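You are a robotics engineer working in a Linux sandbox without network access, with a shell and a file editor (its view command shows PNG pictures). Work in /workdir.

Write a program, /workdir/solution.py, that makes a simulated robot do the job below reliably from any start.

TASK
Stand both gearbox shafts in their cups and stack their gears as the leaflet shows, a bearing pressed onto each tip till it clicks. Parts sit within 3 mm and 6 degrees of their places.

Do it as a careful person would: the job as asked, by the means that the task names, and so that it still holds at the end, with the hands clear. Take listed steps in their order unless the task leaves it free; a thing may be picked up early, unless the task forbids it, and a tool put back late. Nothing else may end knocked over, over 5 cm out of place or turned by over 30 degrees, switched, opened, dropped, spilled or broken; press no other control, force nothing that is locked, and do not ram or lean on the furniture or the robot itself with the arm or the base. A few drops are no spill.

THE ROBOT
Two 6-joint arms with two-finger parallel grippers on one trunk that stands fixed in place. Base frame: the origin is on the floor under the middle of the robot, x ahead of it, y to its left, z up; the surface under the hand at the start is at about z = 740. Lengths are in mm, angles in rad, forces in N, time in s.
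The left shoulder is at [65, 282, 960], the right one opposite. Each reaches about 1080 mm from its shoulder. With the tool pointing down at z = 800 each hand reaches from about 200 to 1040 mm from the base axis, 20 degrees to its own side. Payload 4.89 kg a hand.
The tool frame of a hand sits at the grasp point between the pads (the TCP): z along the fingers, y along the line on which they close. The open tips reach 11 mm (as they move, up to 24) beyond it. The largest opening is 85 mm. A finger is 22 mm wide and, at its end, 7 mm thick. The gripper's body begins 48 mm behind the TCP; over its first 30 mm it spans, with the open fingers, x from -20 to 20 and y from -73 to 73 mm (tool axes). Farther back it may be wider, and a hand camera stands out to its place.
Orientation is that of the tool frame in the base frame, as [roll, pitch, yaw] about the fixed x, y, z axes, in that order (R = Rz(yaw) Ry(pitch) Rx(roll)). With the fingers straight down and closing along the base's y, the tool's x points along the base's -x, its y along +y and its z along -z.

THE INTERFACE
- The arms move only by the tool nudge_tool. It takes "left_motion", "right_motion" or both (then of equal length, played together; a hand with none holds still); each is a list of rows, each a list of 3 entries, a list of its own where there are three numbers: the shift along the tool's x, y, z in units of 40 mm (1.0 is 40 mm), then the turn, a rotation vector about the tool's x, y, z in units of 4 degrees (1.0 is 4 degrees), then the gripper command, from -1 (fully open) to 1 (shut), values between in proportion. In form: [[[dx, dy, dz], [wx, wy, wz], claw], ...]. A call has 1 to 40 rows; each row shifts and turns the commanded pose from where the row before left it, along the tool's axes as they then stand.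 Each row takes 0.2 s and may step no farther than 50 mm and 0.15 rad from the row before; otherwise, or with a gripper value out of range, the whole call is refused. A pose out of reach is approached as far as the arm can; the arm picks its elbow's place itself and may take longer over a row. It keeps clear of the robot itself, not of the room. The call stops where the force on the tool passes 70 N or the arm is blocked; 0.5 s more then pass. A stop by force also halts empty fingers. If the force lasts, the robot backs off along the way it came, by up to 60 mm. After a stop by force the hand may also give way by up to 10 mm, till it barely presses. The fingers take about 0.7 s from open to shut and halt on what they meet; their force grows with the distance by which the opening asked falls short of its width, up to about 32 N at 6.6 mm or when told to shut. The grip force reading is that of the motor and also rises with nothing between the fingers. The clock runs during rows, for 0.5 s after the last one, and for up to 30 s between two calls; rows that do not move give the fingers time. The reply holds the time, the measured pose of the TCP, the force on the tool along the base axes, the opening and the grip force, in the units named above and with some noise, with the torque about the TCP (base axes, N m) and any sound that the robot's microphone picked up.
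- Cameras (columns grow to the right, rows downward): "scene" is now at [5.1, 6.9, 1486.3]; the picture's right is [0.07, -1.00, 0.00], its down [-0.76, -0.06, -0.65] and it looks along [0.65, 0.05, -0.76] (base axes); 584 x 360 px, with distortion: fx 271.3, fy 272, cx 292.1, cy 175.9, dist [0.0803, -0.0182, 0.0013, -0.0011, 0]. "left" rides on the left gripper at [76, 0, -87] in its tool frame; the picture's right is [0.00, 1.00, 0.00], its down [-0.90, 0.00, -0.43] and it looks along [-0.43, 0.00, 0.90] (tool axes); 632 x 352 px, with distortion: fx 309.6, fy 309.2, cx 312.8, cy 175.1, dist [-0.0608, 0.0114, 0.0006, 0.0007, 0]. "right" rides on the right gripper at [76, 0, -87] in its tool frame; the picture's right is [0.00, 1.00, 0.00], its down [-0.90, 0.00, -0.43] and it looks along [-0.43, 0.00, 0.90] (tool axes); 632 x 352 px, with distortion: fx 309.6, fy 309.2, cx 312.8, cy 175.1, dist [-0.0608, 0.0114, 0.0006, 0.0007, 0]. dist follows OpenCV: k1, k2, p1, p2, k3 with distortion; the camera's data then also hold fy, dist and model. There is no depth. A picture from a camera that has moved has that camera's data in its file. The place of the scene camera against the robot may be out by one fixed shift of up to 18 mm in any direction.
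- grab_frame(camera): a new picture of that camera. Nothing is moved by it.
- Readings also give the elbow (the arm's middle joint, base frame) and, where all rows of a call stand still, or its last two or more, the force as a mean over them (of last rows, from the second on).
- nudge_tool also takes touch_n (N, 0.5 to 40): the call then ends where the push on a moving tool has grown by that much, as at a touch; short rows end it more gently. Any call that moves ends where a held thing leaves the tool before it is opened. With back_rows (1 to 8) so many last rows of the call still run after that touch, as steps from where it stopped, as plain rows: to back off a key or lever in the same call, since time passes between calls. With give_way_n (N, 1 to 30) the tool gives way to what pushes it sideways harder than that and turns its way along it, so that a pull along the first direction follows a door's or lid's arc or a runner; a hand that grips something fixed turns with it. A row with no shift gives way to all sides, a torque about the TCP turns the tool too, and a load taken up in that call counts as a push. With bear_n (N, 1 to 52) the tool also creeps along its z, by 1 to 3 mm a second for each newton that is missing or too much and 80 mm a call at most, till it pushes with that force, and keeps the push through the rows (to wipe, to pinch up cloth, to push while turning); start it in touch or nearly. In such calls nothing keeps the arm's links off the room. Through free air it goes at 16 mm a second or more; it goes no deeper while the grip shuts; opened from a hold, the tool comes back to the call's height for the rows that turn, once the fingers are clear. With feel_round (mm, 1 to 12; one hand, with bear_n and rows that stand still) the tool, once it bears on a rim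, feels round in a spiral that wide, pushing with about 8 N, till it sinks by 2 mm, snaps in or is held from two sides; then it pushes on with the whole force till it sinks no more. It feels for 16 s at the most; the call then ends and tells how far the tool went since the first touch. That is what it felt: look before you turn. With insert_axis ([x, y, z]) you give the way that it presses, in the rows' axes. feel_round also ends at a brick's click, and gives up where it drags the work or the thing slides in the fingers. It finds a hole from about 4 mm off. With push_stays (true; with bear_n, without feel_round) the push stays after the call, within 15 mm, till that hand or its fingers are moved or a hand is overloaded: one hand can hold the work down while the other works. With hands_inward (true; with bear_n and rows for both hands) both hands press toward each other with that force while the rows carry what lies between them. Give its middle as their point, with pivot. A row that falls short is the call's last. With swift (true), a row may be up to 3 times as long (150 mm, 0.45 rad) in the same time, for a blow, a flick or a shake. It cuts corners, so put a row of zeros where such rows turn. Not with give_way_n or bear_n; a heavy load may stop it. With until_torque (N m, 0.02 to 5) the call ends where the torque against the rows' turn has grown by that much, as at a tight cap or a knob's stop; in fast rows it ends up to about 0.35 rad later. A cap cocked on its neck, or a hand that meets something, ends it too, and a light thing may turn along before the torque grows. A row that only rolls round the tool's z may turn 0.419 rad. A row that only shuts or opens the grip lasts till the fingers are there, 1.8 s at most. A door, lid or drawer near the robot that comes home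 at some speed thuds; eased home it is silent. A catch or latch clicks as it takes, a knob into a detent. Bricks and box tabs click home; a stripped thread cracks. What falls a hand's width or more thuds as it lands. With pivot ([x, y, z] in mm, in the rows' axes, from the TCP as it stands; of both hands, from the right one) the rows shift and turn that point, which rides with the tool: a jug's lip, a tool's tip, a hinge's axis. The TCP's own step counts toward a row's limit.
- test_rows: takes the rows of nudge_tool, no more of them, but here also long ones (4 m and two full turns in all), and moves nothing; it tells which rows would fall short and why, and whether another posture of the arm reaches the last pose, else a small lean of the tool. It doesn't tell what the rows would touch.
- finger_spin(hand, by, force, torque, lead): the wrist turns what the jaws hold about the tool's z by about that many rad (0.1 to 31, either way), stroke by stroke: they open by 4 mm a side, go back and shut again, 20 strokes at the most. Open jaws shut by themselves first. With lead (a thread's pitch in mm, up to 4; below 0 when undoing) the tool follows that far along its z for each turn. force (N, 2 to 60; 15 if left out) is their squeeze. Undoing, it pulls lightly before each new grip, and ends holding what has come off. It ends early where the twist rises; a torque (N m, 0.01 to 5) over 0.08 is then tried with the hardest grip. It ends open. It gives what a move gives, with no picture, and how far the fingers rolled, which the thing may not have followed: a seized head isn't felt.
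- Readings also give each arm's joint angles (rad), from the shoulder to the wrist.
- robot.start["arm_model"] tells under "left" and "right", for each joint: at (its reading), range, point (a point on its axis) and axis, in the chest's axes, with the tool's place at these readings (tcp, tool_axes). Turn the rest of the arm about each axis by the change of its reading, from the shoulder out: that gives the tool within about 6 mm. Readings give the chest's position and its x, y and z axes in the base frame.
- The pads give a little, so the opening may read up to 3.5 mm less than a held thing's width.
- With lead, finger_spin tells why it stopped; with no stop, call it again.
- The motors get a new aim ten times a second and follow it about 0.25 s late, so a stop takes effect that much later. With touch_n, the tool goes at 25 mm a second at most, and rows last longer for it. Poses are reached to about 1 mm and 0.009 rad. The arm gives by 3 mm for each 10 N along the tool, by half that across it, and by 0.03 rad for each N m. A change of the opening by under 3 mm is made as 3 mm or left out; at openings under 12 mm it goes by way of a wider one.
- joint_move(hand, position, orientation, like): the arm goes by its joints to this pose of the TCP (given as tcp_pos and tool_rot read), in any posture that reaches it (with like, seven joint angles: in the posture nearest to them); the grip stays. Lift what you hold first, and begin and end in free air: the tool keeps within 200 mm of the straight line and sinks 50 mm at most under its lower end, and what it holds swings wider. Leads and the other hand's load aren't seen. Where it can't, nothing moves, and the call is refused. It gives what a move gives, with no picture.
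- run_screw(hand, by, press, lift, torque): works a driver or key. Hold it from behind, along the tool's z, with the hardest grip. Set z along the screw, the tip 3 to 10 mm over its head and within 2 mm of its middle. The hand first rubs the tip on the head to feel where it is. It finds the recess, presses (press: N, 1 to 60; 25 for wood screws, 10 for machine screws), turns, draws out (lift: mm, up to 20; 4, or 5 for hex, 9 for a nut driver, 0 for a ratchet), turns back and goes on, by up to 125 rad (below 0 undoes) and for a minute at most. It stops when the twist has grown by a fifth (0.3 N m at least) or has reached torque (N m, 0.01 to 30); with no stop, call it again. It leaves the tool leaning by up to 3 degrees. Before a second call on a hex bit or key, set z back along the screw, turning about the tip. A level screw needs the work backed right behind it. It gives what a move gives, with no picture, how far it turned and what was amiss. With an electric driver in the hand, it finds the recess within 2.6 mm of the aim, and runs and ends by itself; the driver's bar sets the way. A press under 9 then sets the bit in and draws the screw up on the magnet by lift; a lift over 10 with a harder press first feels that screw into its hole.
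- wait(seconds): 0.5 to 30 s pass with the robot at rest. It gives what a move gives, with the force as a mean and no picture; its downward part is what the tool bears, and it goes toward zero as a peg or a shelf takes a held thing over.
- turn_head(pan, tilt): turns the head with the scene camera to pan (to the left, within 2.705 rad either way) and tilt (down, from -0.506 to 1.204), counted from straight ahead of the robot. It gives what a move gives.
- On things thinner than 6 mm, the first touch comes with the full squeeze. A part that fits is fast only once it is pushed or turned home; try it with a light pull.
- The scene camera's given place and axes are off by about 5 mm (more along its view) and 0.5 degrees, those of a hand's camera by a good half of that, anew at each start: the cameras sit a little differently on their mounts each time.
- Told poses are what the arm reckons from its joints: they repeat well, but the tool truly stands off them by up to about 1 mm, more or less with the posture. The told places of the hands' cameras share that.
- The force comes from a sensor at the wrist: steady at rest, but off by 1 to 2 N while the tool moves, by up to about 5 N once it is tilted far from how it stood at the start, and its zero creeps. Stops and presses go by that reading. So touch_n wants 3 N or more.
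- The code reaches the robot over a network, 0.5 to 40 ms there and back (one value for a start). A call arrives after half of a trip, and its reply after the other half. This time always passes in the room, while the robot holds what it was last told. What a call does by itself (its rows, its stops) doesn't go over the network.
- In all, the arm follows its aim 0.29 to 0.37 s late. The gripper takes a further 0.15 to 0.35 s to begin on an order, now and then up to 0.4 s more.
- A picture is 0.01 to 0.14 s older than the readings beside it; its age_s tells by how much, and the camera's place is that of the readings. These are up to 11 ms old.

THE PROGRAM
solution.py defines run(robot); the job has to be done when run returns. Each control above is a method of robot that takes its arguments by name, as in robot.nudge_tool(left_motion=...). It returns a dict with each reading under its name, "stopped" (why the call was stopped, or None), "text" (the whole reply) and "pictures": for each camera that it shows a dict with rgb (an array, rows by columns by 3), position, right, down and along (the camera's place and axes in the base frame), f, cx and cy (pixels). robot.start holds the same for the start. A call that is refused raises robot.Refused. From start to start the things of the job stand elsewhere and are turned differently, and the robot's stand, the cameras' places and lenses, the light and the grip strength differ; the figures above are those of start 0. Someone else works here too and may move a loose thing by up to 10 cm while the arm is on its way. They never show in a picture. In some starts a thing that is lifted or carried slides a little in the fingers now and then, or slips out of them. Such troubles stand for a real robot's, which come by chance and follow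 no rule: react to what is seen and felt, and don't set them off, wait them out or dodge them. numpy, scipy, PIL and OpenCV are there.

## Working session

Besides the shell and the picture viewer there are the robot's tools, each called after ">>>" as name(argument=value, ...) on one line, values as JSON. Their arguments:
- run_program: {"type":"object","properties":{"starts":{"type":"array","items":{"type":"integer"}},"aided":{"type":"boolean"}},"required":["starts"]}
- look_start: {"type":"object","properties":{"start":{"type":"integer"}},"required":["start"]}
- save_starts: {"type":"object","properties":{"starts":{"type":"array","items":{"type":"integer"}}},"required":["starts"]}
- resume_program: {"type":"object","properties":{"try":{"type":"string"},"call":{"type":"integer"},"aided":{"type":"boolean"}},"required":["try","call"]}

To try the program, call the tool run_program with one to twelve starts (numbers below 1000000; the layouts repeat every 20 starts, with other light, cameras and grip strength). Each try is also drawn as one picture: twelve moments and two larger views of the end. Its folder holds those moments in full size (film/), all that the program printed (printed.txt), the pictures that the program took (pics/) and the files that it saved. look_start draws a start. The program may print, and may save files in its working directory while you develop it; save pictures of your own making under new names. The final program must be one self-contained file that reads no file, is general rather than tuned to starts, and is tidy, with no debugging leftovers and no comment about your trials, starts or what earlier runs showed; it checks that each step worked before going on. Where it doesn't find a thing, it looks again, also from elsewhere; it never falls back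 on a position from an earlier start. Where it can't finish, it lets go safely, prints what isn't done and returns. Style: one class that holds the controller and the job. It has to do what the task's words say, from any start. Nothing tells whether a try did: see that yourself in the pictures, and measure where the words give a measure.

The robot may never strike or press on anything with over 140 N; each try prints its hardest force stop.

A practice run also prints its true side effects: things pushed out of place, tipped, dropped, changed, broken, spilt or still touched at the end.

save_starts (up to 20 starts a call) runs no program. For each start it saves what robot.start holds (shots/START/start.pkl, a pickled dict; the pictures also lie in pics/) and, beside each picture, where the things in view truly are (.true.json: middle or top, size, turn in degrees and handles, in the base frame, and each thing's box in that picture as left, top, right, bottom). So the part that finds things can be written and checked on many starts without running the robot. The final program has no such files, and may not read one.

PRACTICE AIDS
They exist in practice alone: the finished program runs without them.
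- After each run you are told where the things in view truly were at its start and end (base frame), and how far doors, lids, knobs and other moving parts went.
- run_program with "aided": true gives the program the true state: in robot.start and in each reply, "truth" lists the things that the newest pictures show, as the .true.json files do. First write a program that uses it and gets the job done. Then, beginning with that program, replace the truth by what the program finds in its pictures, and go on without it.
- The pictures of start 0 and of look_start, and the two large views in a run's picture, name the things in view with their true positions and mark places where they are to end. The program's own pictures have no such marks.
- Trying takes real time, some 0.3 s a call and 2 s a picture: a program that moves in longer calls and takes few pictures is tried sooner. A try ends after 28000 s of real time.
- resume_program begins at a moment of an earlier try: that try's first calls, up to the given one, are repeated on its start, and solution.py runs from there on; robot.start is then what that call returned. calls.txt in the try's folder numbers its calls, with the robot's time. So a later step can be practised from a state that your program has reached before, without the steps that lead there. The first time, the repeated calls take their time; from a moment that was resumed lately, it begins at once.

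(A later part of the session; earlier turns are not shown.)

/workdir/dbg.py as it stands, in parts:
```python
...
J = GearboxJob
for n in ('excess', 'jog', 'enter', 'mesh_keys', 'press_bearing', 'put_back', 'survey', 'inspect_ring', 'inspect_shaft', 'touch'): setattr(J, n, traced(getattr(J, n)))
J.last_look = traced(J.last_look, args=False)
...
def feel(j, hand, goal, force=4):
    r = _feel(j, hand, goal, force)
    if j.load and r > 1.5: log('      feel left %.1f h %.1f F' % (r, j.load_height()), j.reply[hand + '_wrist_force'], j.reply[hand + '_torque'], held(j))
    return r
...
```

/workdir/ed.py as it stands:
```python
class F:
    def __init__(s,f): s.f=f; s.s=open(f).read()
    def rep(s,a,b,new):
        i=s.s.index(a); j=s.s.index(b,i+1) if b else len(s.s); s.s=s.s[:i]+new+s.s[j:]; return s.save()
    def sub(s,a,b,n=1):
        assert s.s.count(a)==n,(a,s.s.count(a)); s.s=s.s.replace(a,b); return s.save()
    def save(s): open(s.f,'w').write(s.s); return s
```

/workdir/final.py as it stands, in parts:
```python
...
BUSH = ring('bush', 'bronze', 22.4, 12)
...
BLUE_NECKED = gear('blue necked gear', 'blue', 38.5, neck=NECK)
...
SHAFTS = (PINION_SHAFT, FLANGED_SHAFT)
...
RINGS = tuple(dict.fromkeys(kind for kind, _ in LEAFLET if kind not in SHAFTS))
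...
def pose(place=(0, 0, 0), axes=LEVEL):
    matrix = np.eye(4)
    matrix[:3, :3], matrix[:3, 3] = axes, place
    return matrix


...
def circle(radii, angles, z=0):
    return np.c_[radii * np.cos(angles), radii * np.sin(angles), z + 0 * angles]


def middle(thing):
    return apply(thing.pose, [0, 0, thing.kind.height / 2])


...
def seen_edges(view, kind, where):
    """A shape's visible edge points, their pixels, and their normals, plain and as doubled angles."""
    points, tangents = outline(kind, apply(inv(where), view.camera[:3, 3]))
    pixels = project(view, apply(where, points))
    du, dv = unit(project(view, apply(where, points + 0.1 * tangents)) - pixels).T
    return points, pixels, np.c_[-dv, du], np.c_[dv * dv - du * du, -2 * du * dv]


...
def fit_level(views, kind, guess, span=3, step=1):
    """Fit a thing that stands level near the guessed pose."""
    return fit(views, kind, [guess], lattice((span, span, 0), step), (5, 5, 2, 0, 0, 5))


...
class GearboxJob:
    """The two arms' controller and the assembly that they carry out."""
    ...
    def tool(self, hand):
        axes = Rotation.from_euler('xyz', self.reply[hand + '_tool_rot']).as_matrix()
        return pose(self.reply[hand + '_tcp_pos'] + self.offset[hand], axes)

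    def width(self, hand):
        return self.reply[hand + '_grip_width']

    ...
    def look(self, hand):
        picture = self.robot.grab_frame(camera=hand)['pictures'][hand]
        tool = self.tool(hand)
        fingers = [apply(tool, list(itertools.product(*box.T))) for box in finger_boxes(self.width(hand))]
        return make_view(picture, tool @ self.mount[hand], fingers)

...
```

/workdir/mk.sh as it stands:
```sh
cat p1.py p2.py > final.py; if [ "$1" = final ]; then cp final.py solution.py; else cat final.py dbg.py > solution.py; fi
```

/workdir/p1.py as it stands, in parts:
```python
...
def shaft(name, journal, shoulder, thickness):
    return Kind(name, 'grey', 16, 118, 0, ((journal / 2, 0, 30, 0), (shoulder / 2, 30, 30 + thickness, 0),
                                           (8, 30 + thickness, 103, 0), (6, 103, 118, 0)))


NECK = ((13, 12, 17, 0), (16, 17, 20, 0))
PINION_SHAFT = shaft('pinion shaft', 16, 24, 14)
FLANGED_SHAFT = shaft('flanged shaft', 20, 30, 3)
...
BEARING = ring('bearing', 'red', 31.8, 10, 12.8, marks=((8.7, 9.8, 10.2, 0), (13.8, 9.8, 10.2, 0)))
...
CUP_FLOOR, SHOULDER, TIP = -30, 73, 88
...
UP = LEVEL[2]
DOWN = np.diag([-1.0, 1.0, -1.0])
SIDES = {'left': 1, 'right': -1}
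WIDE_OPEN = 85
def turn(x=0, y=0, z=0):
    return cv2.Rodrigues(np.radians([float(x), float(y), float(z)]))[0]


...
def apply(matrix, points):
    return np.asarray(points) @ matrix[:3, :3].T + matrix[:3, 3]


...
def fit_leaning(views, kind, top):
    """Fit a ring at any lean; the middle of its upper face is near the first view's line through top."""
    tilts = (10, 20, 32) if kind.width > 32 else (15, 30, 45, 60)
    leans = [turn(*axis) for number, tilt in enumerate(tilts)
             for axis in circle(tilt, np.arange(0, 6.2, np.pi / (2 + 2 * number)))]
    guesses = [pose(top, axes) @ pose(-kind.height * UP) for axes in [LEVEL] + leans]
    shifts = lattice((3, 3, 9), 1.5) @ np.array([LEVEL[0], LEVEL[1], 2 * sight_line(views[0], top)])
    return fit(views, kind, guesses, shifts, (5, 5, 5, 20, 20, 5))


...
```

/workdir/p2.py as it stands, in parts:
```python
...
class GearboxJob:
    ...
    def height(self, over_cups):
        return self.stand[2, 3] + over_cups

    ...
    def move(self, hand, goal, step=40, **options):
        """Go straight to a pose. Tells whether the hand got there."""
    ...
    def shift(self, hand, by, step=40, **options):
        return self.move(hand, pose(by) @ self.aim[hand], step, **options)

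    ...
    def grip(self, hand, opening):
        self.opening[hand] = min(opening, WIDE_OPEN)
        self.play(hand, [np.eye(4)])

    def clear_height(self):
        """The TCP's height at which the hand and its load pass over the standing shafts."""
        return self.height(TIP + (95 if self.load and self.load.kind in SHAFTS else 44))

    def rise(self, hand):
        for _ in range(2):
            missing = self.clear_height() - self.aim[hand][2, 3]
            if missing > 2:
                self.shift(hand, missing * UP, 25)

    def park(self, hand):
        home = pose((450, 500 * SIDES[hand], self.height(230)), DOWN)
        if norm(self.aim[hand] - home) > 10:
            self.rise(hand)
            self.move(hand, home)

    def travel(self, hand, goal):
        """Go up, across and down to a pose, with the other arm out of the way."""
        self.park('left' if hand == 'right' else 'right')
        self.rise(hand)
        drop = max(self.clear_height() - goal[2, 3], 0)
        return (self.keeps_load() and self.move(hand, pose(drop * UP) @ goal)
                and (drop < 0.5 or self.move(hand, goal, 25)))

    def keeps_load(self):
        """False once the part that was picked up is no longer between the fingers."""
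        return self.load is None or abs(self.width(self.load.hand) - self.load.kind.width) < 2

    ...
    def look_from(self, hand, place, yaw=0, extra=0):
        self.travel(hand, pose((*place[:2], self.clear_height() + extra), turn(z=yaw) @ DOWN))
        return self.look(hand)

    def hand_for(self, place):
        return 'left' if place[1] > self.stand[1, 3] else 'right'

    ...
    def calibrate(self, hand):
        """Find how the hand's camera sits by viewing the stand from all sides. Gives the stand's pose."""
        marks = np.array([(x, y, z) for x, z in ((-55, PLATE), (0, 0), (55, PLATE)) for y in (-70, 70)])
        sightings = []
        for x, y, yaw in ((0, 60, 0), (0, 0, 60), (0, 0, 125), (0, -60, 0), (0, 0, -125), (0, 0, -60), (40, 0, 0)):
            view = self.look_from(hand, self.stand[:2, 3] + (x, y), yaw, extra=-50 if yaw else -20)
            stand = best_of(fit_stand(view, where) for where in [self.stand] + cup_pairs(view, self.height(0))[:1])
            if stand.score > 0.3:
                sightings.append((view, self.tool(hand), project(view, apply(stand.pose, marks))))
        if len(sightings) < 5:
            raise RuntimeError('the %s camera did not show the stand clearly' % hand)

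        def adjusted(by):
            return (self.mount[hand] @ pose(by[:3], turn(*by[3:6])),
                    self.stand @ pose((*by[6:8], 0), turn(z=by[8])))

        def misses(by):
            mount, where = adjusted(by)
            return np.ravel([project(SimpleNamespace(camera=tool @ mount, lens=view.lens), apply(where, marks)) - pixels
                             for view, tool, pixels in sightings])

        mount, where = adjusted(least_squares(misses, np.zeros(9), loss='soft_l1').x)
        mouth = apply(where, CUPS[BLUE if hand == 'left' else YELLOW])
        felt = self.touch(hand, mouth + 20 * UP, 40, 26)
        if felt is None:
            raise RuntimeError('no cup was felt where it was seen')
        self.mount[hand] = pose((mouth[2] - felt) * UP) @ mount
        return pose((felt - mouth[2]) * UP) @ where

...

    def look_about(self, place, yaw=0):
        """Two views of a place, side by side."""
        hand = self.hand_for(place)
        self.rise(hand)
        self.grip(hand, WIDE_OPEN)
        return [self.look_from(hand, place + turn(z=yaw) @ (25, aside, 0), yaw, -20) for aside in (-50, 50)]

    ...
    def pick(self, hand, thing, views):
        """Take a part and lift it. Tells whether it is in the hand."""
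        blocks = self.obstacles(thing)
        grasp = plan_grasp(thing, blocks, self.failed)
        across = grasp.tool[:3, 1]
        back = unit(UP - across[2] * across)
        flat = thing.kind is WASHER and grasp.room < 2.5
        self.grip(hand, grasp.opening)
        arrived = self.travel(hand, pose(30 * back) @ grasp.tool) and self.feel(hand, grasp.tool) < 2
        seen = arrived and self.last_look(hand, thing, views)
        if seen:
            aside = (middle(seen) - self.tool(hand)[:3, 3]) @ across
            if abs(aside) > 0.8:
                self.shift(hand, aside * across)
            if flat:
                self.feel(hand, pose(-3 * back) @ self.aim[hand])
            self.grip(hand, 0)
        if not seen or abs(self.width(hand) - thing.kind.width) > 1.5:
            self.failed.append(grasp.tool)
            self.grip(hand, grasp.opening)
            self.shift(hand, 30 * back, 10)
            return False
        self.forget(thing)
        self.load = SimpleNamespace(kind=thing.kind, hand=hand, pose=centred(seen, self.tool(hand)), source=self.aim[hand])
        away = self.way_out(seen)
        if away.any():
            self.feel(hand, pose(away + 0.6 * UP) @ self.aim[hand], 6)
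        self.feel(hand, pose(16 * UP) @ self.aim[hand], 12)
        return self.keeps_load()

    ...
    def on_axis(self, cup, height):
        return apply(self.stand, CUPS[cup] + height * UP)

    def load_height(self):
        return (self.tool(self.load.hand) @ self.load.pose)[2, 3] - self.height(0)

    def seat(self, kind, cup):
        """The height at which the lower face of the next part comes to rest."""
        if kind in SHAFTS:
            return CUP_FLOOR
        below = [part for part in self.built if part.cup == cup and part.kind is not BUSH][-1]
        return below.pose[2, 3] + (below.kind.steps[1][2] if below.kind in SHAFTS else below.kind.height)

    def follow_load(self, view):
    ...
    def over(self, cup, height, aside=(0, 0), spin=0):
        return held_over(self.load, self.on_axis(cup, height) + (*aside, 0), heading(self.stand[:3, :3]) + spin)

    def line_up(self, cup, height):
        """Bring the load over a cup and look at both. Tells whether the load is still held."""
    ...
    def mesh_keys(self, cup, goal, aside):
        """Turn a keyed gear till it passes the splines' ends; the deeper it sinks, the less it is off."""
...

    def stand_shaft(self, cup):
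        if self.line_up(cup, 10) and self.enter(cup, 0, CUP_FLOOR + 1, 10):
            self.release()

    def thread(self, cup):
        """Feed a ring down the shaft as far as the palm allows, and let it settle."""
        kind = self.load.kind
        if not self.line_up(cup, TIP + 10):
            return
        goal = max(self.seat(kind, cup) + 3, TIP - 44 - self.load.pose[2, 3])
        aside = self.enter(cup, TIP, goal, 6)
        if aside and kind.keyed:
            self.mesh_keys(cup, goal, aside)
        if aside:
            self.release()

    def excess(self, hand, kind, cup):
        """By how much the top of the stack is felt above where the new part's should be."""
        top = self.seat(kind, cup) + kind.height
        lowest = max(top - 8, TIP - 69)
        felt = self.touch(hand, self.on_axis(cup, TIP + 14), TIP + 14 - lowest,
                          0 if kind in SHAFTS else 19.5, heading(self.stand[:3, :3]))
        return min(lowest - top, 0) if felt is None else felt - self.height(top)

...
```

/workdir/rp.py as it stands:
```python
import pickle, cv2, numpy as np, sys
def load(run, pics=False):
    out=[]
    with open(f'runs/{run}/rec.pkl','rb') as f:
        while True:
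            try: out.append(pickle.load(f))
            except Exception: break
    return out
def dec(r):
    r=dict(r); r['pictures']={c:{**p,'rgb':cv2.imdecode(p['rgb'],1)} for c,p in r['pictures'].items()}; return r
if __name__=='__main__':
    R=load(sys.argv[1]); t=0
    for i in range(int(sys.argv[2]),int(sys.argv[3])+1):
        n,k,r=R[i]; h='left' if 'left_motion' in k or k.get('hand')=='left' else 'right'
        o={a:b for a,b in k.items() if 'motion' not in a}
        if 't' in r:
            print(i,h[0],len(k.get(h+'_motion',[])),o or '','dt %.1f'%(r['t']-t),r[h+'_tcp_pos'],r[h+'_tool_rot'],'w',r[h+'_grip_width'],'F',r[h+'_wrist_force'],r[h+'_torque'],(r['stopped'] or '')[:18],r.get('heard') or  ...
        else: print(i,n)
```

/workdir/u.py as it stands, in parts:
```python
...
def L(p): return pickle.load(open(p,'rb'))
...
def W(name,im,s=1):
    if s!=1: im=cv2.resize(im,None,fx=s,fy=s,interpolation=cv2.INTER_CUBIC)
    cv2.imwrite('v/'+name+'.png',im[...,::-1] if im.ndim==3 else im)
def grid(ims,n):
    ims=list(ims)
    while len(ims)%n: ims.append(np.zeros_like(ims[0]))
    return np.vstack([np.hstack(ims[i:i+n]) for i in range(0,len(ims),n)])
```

View /workdir/runs/017_start1/film.png

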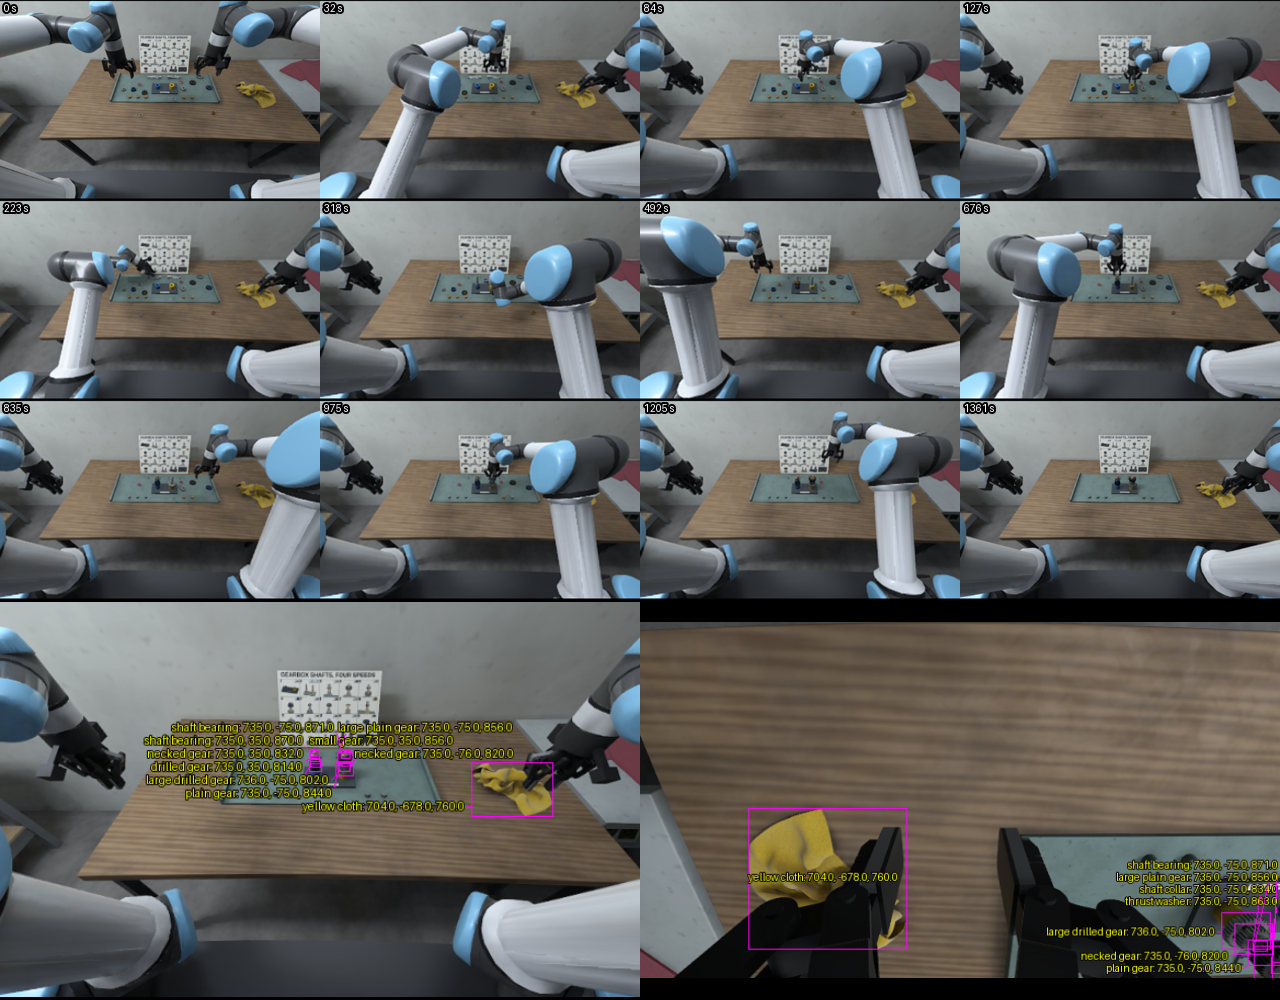

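```bash
cd /workdir && for d in runs/015_start* runs/010_start0; do echo $d $(tail -n 1 $d/calls.txt) $(stat -c %y $d/solution.py | cut -c12-19) $(ls -t --time-style=full-iso -l $d/*.pkl 2>/dev/null| tail -n 1 | awk '{print $7}' | cut -c1-8) $(stat -c %y $d/printed.txt | cut -c12-19); done; python rp.py 017_start1 103 144 | cut -c1-150
```

```text
runs/015_start1 322 435.2 s nudge_tool 10:03:46 10:04:01 10:18:01
runs/015_start10 330 439.1 s nudge_tool 10:03:47 10:04:02 10:19:24
runs/015_start13 324 441.6 s nudge_tool 10:04:57 10:05:12 10:19:33
runs/015_start16 333 431.8 s nudge_tool 10:04:52 10:05:07 10:19:46
runs/015_start18 319 436.5 s nudge_tool 10:04:58 10:05:12 10:19:16
runs/015_start4 316 420.7 s nudge_tool 10:03:48 10:04:03 10:17:42
runs/015_start6 328 438.4 s nudge_tool 10:04:56 10:05:10 10:19:55
runs/015_start8 313 422.0 s nudge_tool 10:03:48 10:04:00 10:17:24
runs/010_start0 458 615.2 s grab_frame 09:27:49 09:29:14 09:43:12
103 l 14  dt 190.9 [866.4, 62.0, 924.6] [3.142, -0.001, -1.569] w 84.8 F [0.3, -0.2, 0.3] [0.0, 0.06, 0.0]  
104 l 2  dt 1.1 [866.7, 62.5, 905.0] [3.142, -0.001, -1.569] w 84.8 F [0.4, 0.3, -0.2] [-0.05, 0.06, 0.01]  
105 grab_frame
106 l 2  dt 1.2 [866.6, 62.2, 924.7] [3.142, -0.001, -1.569] w 84.8 F [0.2, -0.2, -0.3] [0.03, 0.05, -0.01]  
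107 l 3  dt 1.3 [866.9, 112.8, 925.2] [3.142, -0.001, -1.569] w 84.8 F [0.7, -0.4, 0.0] [0.06, 0.1, -0.02]  
108 l 2  dt 1.1 [867.3, 112.6, 905.6] [3.142, -0.001, -1.569] w 84.8 F [0.2, 0.0, 0.0] [-0.01, 0.04, 0.02]  
109 grab_frame
110 l 2  dt 1.3 [867.1, 112.5, 924.5] [3.142, -0.001, -1.569] w 84.8 F [0.4, -0.1, -0.4] [0.02, 0.08, -0.02]  
111 l 1  dt 2.5 [867.0, 112.5, 924.5] [3.142, -0.001, -1.569] w 0.0 F [0.7, -0.1, -0.2] [0.03, 0.13, -0.01]  
112 l 3  dt 1.4 [865.6, 39.6, 924.7] [3.14, -0.001, -1.569] w 0.0 F [0.3, -0.2, -0.2] [0.01, 0.05, -0.01]  
113 l 6  dt 1.9 [865.8, 40.5, 808.1] [3.142, -0.001, -1.569] w 0.0 F [0.4, -0.2, 0.2] [0.02, 0.08, 0.01]  
114 l 9 {'touch_n': 4} dt 1.8 [865.6, 40.4, 798.7] [3.14, -0.001, -1.569] w 0.0 F [0.5, -0.1, 0.8] [0.02, 0.09, 0.01] stopped in row 6 ( 
115 l 6 {'touch_n': 4} dt 1.2 [865.8, 40.4, 798.7] [3.14, -0.001, -1.569] w 0.0 F [0.0, -0.1, 1.9] [0.01, 0.03, 0.01] stopped in row 3 ( 
116 l 7  dt 2.0 [865.5, 40.1, 924.8] [3.142, -0.001, -1.569] w 0.0 F [0.2, -0.4, -0.3] [0.05, 0.05, -0.01]  
117 l 1  dt 0.9 [865.5, 40.2, 924.8] [3.142, -0.001, -1.569] w 0.0 F [0.2, -0.4, -0.3] [0.06, 0.04, 0.0]  
118 l 3  dt 1.5 [864.7, 113.5, 925.5] [3.142, -0.001, -1.569] w 0.0 F [-0.2, -0.6, -0.2] [0.08, -0.02, 0.0]  
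119 l 7  dt 2.0 [865.1, 113.2, 799.1] [3.142, -0.001, -1.569] w 0.0 F [0.2, -0.5, 0.3] [0.05, 0.05, 0.01]  
120 l 9 {'touch_n': 4} dt 1.6 [865.2, 113.3, 793.1] [3.142, -0.001, -1.569] w 0.0 F [0.2, -0.6, 1.5] [0.06, 0.07, 0.01] stopped in row 5 ( 
121 l 7 {'touch_n': 4} dt 1.1 [865.2, 113.3, 793.1] [3.142, -0.001, -1.569] w 0.0 F [-0.5, -0.2, 1.5] [0.01, -0.03, 0.0] stopped in row 3 ( 
122 l 1  dt 1.6 [865.2, 113.3, 793.1] [3.14, -0.001, -1.569] w 35.9 F [0.2, -0.5, -0.1] [0.06, 0.04, 0.01]  
123 l 7  dt 2.1 [864.2, 113.3, 925.1] [3.142, -0.001, -1.569] w 35.9 F [-0.2, -0.5, -0.5] [0.04, -0.02, -0.01]  
124 l 8  dt 2.3 [865.5, 77.8, 925.5] [3.138, -0.819, -1.554] w 35.9 F [1.5, 0.4, 0.2] [0.05, 0.15, -0.2]  
125 l 6  dt 1.9 [865.5, 77.6, 806.1] [3.138, -0.819, -1.554] w 35.9 F [0.9, 0.4, 0.3] [0.06, 0.1, -0.12]  
126 l 11 {'touch_n': 4} dt 2.8 [865.2, 77.6, 776.4] [3.138, -0.819, -1.552] w 35.9 F [1.2, 0.9, 0.4] [0.03, 0.12, -0.14]  
127 grab_frame
128 l 1  dt 1.7 [865.0, 77.6, 776.3] [3.137, -0.817, -1.553] w 16.4 F [0.9, 1.0, 0.3] [0.03, 0.18, -0.22]  
129 l 7 {'touch_n': 12} dt 2.1 [865.4, 77.8, 792.5] [3.138, -0.817, -1.551] w 16.4 F [1.5, 0.5, -1.7] [0.08, 0.14, -0.19]  
130 l 9  dt 2.5 [865.8, 77.3, 975.8] [3.138, -0.817, -1.551] w 16.4 F [1.6, 0.8, -1.7] [0.06, 0.16, -0.2]  
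131 l 23  dt 5.2 [722.0, 35.8, 975.3] [-3.138, 0.749, -3.136] w 16.4 F [1.7, 0.8, 0.5] [-0.09, 0.47, -0.16]  
132 l 6  dt 1.9 [721.6, 35.1, 875.2] [-3.138, 0.747, -3.135] w 16.4 F [1.4, 0.7, 0.2] [-0.1, 0.41, -0.13]  
133 grab_frame
134 l 2  dt 1.3 [721.9, 35.4, 871.4] [-3.138, 0.747, -3.135] w 16.4 F [1.6, 0.5, 0.7] [-0.06, 0.48, -0.11]  
135 l 13 {'touch_n': 4} dt 3.3 [722.2, 35.4, 838.7] [-3.138, 0.749, -3.136] w 16.4 F [1.4, 0.0, -0.7] [-0.03, 0.37, -0.07] stopped in row 13  
136 l 2 {'touch_n': 4} dt 1.1 [722.2, 35.4, 838.8] [-3.138, 0.747, -3.136] w 16.4 F [0.7, 0.4, -1.7] [-0.04, 0.41, -0.11]  
137 l 1  dt 1.1 [722.3, 35.4, 838.9] [-3.138, 0.747, -3.136] w 25.6 F [1.4, 0.6, 1.4] [-0.08, 0.32, -0.13]  
138 l 4  dt 1.5 [722.5, 35.3, 851.1] [-3.138, 0.747, -3.136] w 25.6 F [1.9, 0.7, 1.4] [-0.08, 0.38, -0.15]  
139 l 4  dt 1.4 [722.7, 35.2, 924.8] [-3.138, 0.747, -3.136] w 25.6 F [1.4, 0.5, 1.3] [-0.06, 0.31, -0.13]  
140 l 1  dt 1.3 [722.7, 35.2, 924.9] [-3.138, 0.747, -3.136] w 0.0 F [1.5, 0.1, 1.5] [-0.03, 0.33, -0.1]  
141 l 8  dt 2.3 [735.5, 35.5, 924.9] [-3.14, -0.002, -3.135] w 0.0 F [-0.1, -0.5, 0.1] [0.06, 0.0, -0.01]  
142 l 2  dt 1.1 [735.4, 35.4, 918.9] [-3.14, -0.002, -3.135] w 0.0 F [-0.1, -0.6, 0.2] [0.08, -0.01, 0.01]  
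143 l 9 {'touch_n': 4} dt 2.1 [735.5, 35.4, 904.1] [-3.14, -0.002, -3.135] w 0.0 F [0.3, -0.4, 1.6] [0.05, 0.04, 0.0] stopped in row 8 ( 
144 l 4 {'touch_n': 4} dt 1.2 [735.5, 35.4, 904.1] [-3.14, -0.002, -3.135] w 0.0 F [0.6, -0.6, 1.0] [0.06, 0.04, 0.01] stopped in row 3 ( 
```

```bash
cd /workdir && cat > rv.py <<'E'
import glob, re, functools
from final import *
import final as S
from rp import load, dec
from u import L,W,grid
np.set_printoptions(precision=2,suppress=True,linewidth=200)
KINDS={k.name:k for k in RINGS+SHAFTS}
load=functools.lru_cache(3)(load)
def job_at(run,call):
    R=load(run); ns=sorted(int(re.findall(r'state(\d+)',f)[0]) for f in glob.glob(f'runs/{run}/state*.pkl'))
    n=max([m for m in ns if m<=call] or ns[:1]); st=L(f'runs/{run}/state{n}.pkl')
    j=GearboxJob(SimpleNamespace(start=R[0][2],grab_frame=lambda camera:dec(R[call][2])))
    for k in ('loose','built'): st[k]=[SimpleNamespace(**{**t,'kind':KINDS[t['kind']]}) for t in st[k]]
    vars(j).update(st); j.reply=[r for _,_,r in R[:call+1] if 'left_tcp_pos' in r][-1]
    return j
def view(run,call):
    R=load(run); j=job_at(run,call); h=R[call][1]['camera']; v=j.look(h); v.tool=j.tool(h); v.job=j; v.hand=h; v.truth=R[call][2].get('truth'); v.w=j.width(h); return v
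def frames(run): return [i for i,(n,k,r) in enumerate(load(run)) if n=='grab_frame']
def bright(im): return (255*(im/255.)**.6).astype(np.uint8)
def draw(v,th,half=60,zoom=2,mark=True):
    uv=seen_edges(v,th.kind,th.pose)[1]; c=(uv.min(0)+uv.max(0))/2
    A=np.array([[zoom,0,zoom*(half-c[0])],[0,zoom,zoom*(half-c[1])]])
    im=cv2.warpAffine(bright(v.rgb),A,(int(2*half*zoom),)*2,flags=cv2.INTER_CUBIC)
    for q in np.round(uv*zoom+A[:,2]).astype(int):
        if mark and 0<=q.min() and q.max()<im.shape[0]: cv2.circle(im,tuple(map(int,q)),1,(255,0,255),-1)
    return im
def T(kind,p): return SimpleNamespace(kind=kind,pose=p)
E
cat > t.py <<'E'
from rv import *
r='017_start1'; ims=[]
for c,k,p in ((462,BUSH,(559.4,-372.1,739.8)),(468,BUSH,(559.4,-371.8,739.8)),(298,BLUE_NECKED,(720.1,220.4,748.8))):
    v=view(r,c); th=fit_level([v],k,pose(p)); print(middle(th),th.score); ims+=[draw(v,T(k,pose(p)@pose(axes=th.pose[:3,:3])),100,2,m) for m in (0,1)]
W('a',grid(ims[::2]+ims[1::2],3))
E
python t.py
```

```text
[ 559.32 -372.15  745.22] 0.7615250275369331
[ 559.54 -371.4   745.35] 0.4782882687047458
[720.64 220.32 758.43] 0.3648684369838755
```

View /workdir/v/a.png

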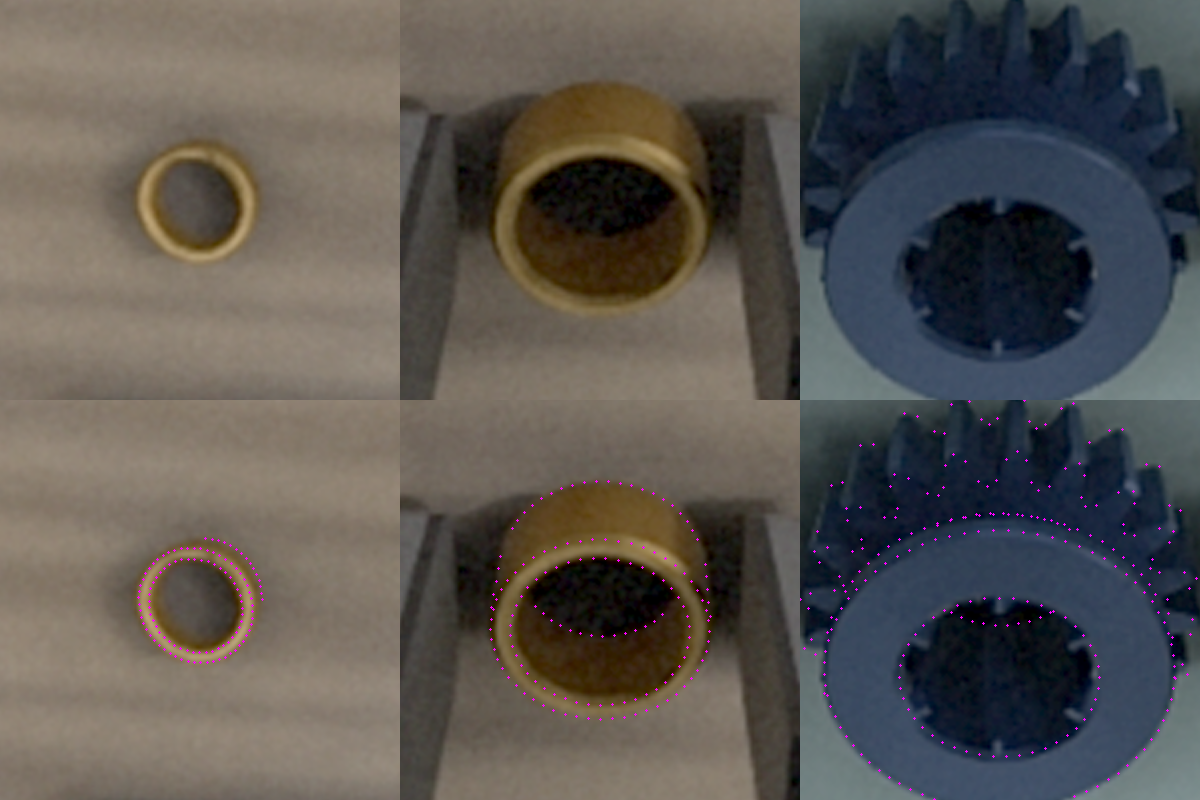

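```bash
cd /workdir
python - <<'E'
from ed import F
F('p1.py').sub("shaft('pinion shaft', 16, 24, 14)","shaft('pinion shaft', 16, 24, 13)")
f=F('p2.py')
f.rep("    def clear_height(self):","    def keeps_load",'''    def clear_height(self):
        """The TCP's height at which the hand and its load pass over the standing shafts."""
        return self.height(TIP + (95 if self.load and self.load.kind in SHAFTS else 38))

    def rise(self, hand):
        for _ in range(2):
            missing = self.clear_height() - self.aim[hand][2, 3]
            if missing > (16 if self.opening[hand] == WIDE_OPEN else 3):
                self.shift(hand, missing * UP, 25)

    def park(self, hand):
        home = pose((450, 500 * SIDES[hand], self.height(230)), DOWN)
        if norm(self.aim[hand] - home) > 10:
            self.rise(hand)
            self.move(hand, home)

    def travel(self, hand, goal, opening=0):
        """Go up, across and down to a pose, with the other arm out of the way."""
        self.park('left' if hand == 'right' else 'right')
        self.rise(hand)
        self.opening[hand] = opening
        drop = self.clear_height() - goal[2, 3]
        if drop < (16 if opening == WIDE_OPEN else 3):
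            return self.keeps_load() and self.move(hand, goal)
        return self.keeps_load() and self.move(hand, pose(drop * UP) @ goal) and self.move(hand, goal, 25)

''')
f.sub('''        self.travel(hand, pose((*place[:2], self.clear_height() + extra), turn(z=yaw) @ DOWN))
        return self.look(hand)''','''        self.travel(hand, pose((*place[:2], self.clear_height() + extra), turn(z=yaw) @ DOWN),
                    0 if self.load else WIDE_OPEN)
        return self.look(hand)''')
f.sub("extra=-50 if yaw else -20","extra=-44 if yaw else -14")
f.sub('''            self.rise(hand)
            self.grip(hand, WIDE_OPEN)
            for number''','''            for number''')
f.sub('''        hand = self.hand_for(place)
        self.rise(hand)
        self.grip(hand, WIDE_OPEN)
        return [self.look_from(hand, place + turn(z=yaw) @ (25, aside, 0), yaw, -20) for aside in (-50, 50)]''','''        hand = self.hand_for(place)
        return [self.look_from(hand, place + (25, aside * SIDES[hand], 0), extra=-14) for aside in (-50, 50)]''')
f.sub("def look_about(self, place, yaw=0)","def look_about(self, place)")
f.sub('''        self.rise(hand)
        self.grip(hand, WIDE_OPEN)
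        views = [self.look_from(hand, apply(thing.pose, along * UP), yaw, -20)''','''        views = [self.look_from(hand, apply(thing.pose, along * UP), yaw, -14)''')
f.sub('''        self.rise(hand)
        self.grip(hand, opening)
        if self.travel(hand, above) and''','''        if self.travel(hand, above, opening) and''')
f.sub('''        self.grip(hand, grasp.opening)
        arrived = self.travel(hand, pose(30 * back) @ grasp.tool) and self.feel(hand, grasp.tool) < 2''','''        arrived = self.travel(hand, pose(30 * back) @ grasp.tool, grasp.opening) and self.feel(hand, grasp.tool) < 2''')
f.sub('''            return CUP_FLOOR
''','''            return CUP_FLOOR
        if kind is BEARING:
            return SHOULDER
''')
f.sub("self.line_up(cup, TIP + 10)","self.line_up(cup, TIP + 13)")
f.sub("self.on_axis(cup, TIP + 14), TIP + 14 - lowest","self.on_axis(cup, TIP + 12), TIP + 12 - lowest")
f.sub('''    def stand_shaft(self, cup):''','''    def pass_shoulder(self, cup, goal, aside):
        for nudge in ((1, 0), (-1, 0), (0, 1), (0, -1)):
            sunk = SHOULDER - self.load_height()
            if sunk > 4 or goal > SHOULDER - 4 or not self.keeps_load():
                return
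            self.move(self.load.hand, self.over(cup, SHOULDER + 1, np.add(aside, nudge)))
            self.feel(self.load.hand, self.over(cup, goal, np.add(aside, nudge)))

    def stand_shaft(self, cup):''')
f.sub('''        if aside and kind.keyed:
            self.mesh_keys(cup, goal, aside)
        if aside:
''','''        if aside:
            (self.mesh_keys if kind.keyed else self.pass_shoulder)(cup, goal, aside)
''')
f.sub('''        self.rise(hand)
        self.grip(hand, kind.width + 9)
        self.feel(hand, pose(place''','''        self.shift(hand, 5 * UP)
        self.grip(hand, kind.width + 9)
        self.feel(hand, pose(place''')
F('dbg.py').sub("'mesh_keys', ","'mesh_keys', 'pass_shoulder', ")
E
sh mk.sh; python -c "import final"
```

```text
(no output)
```

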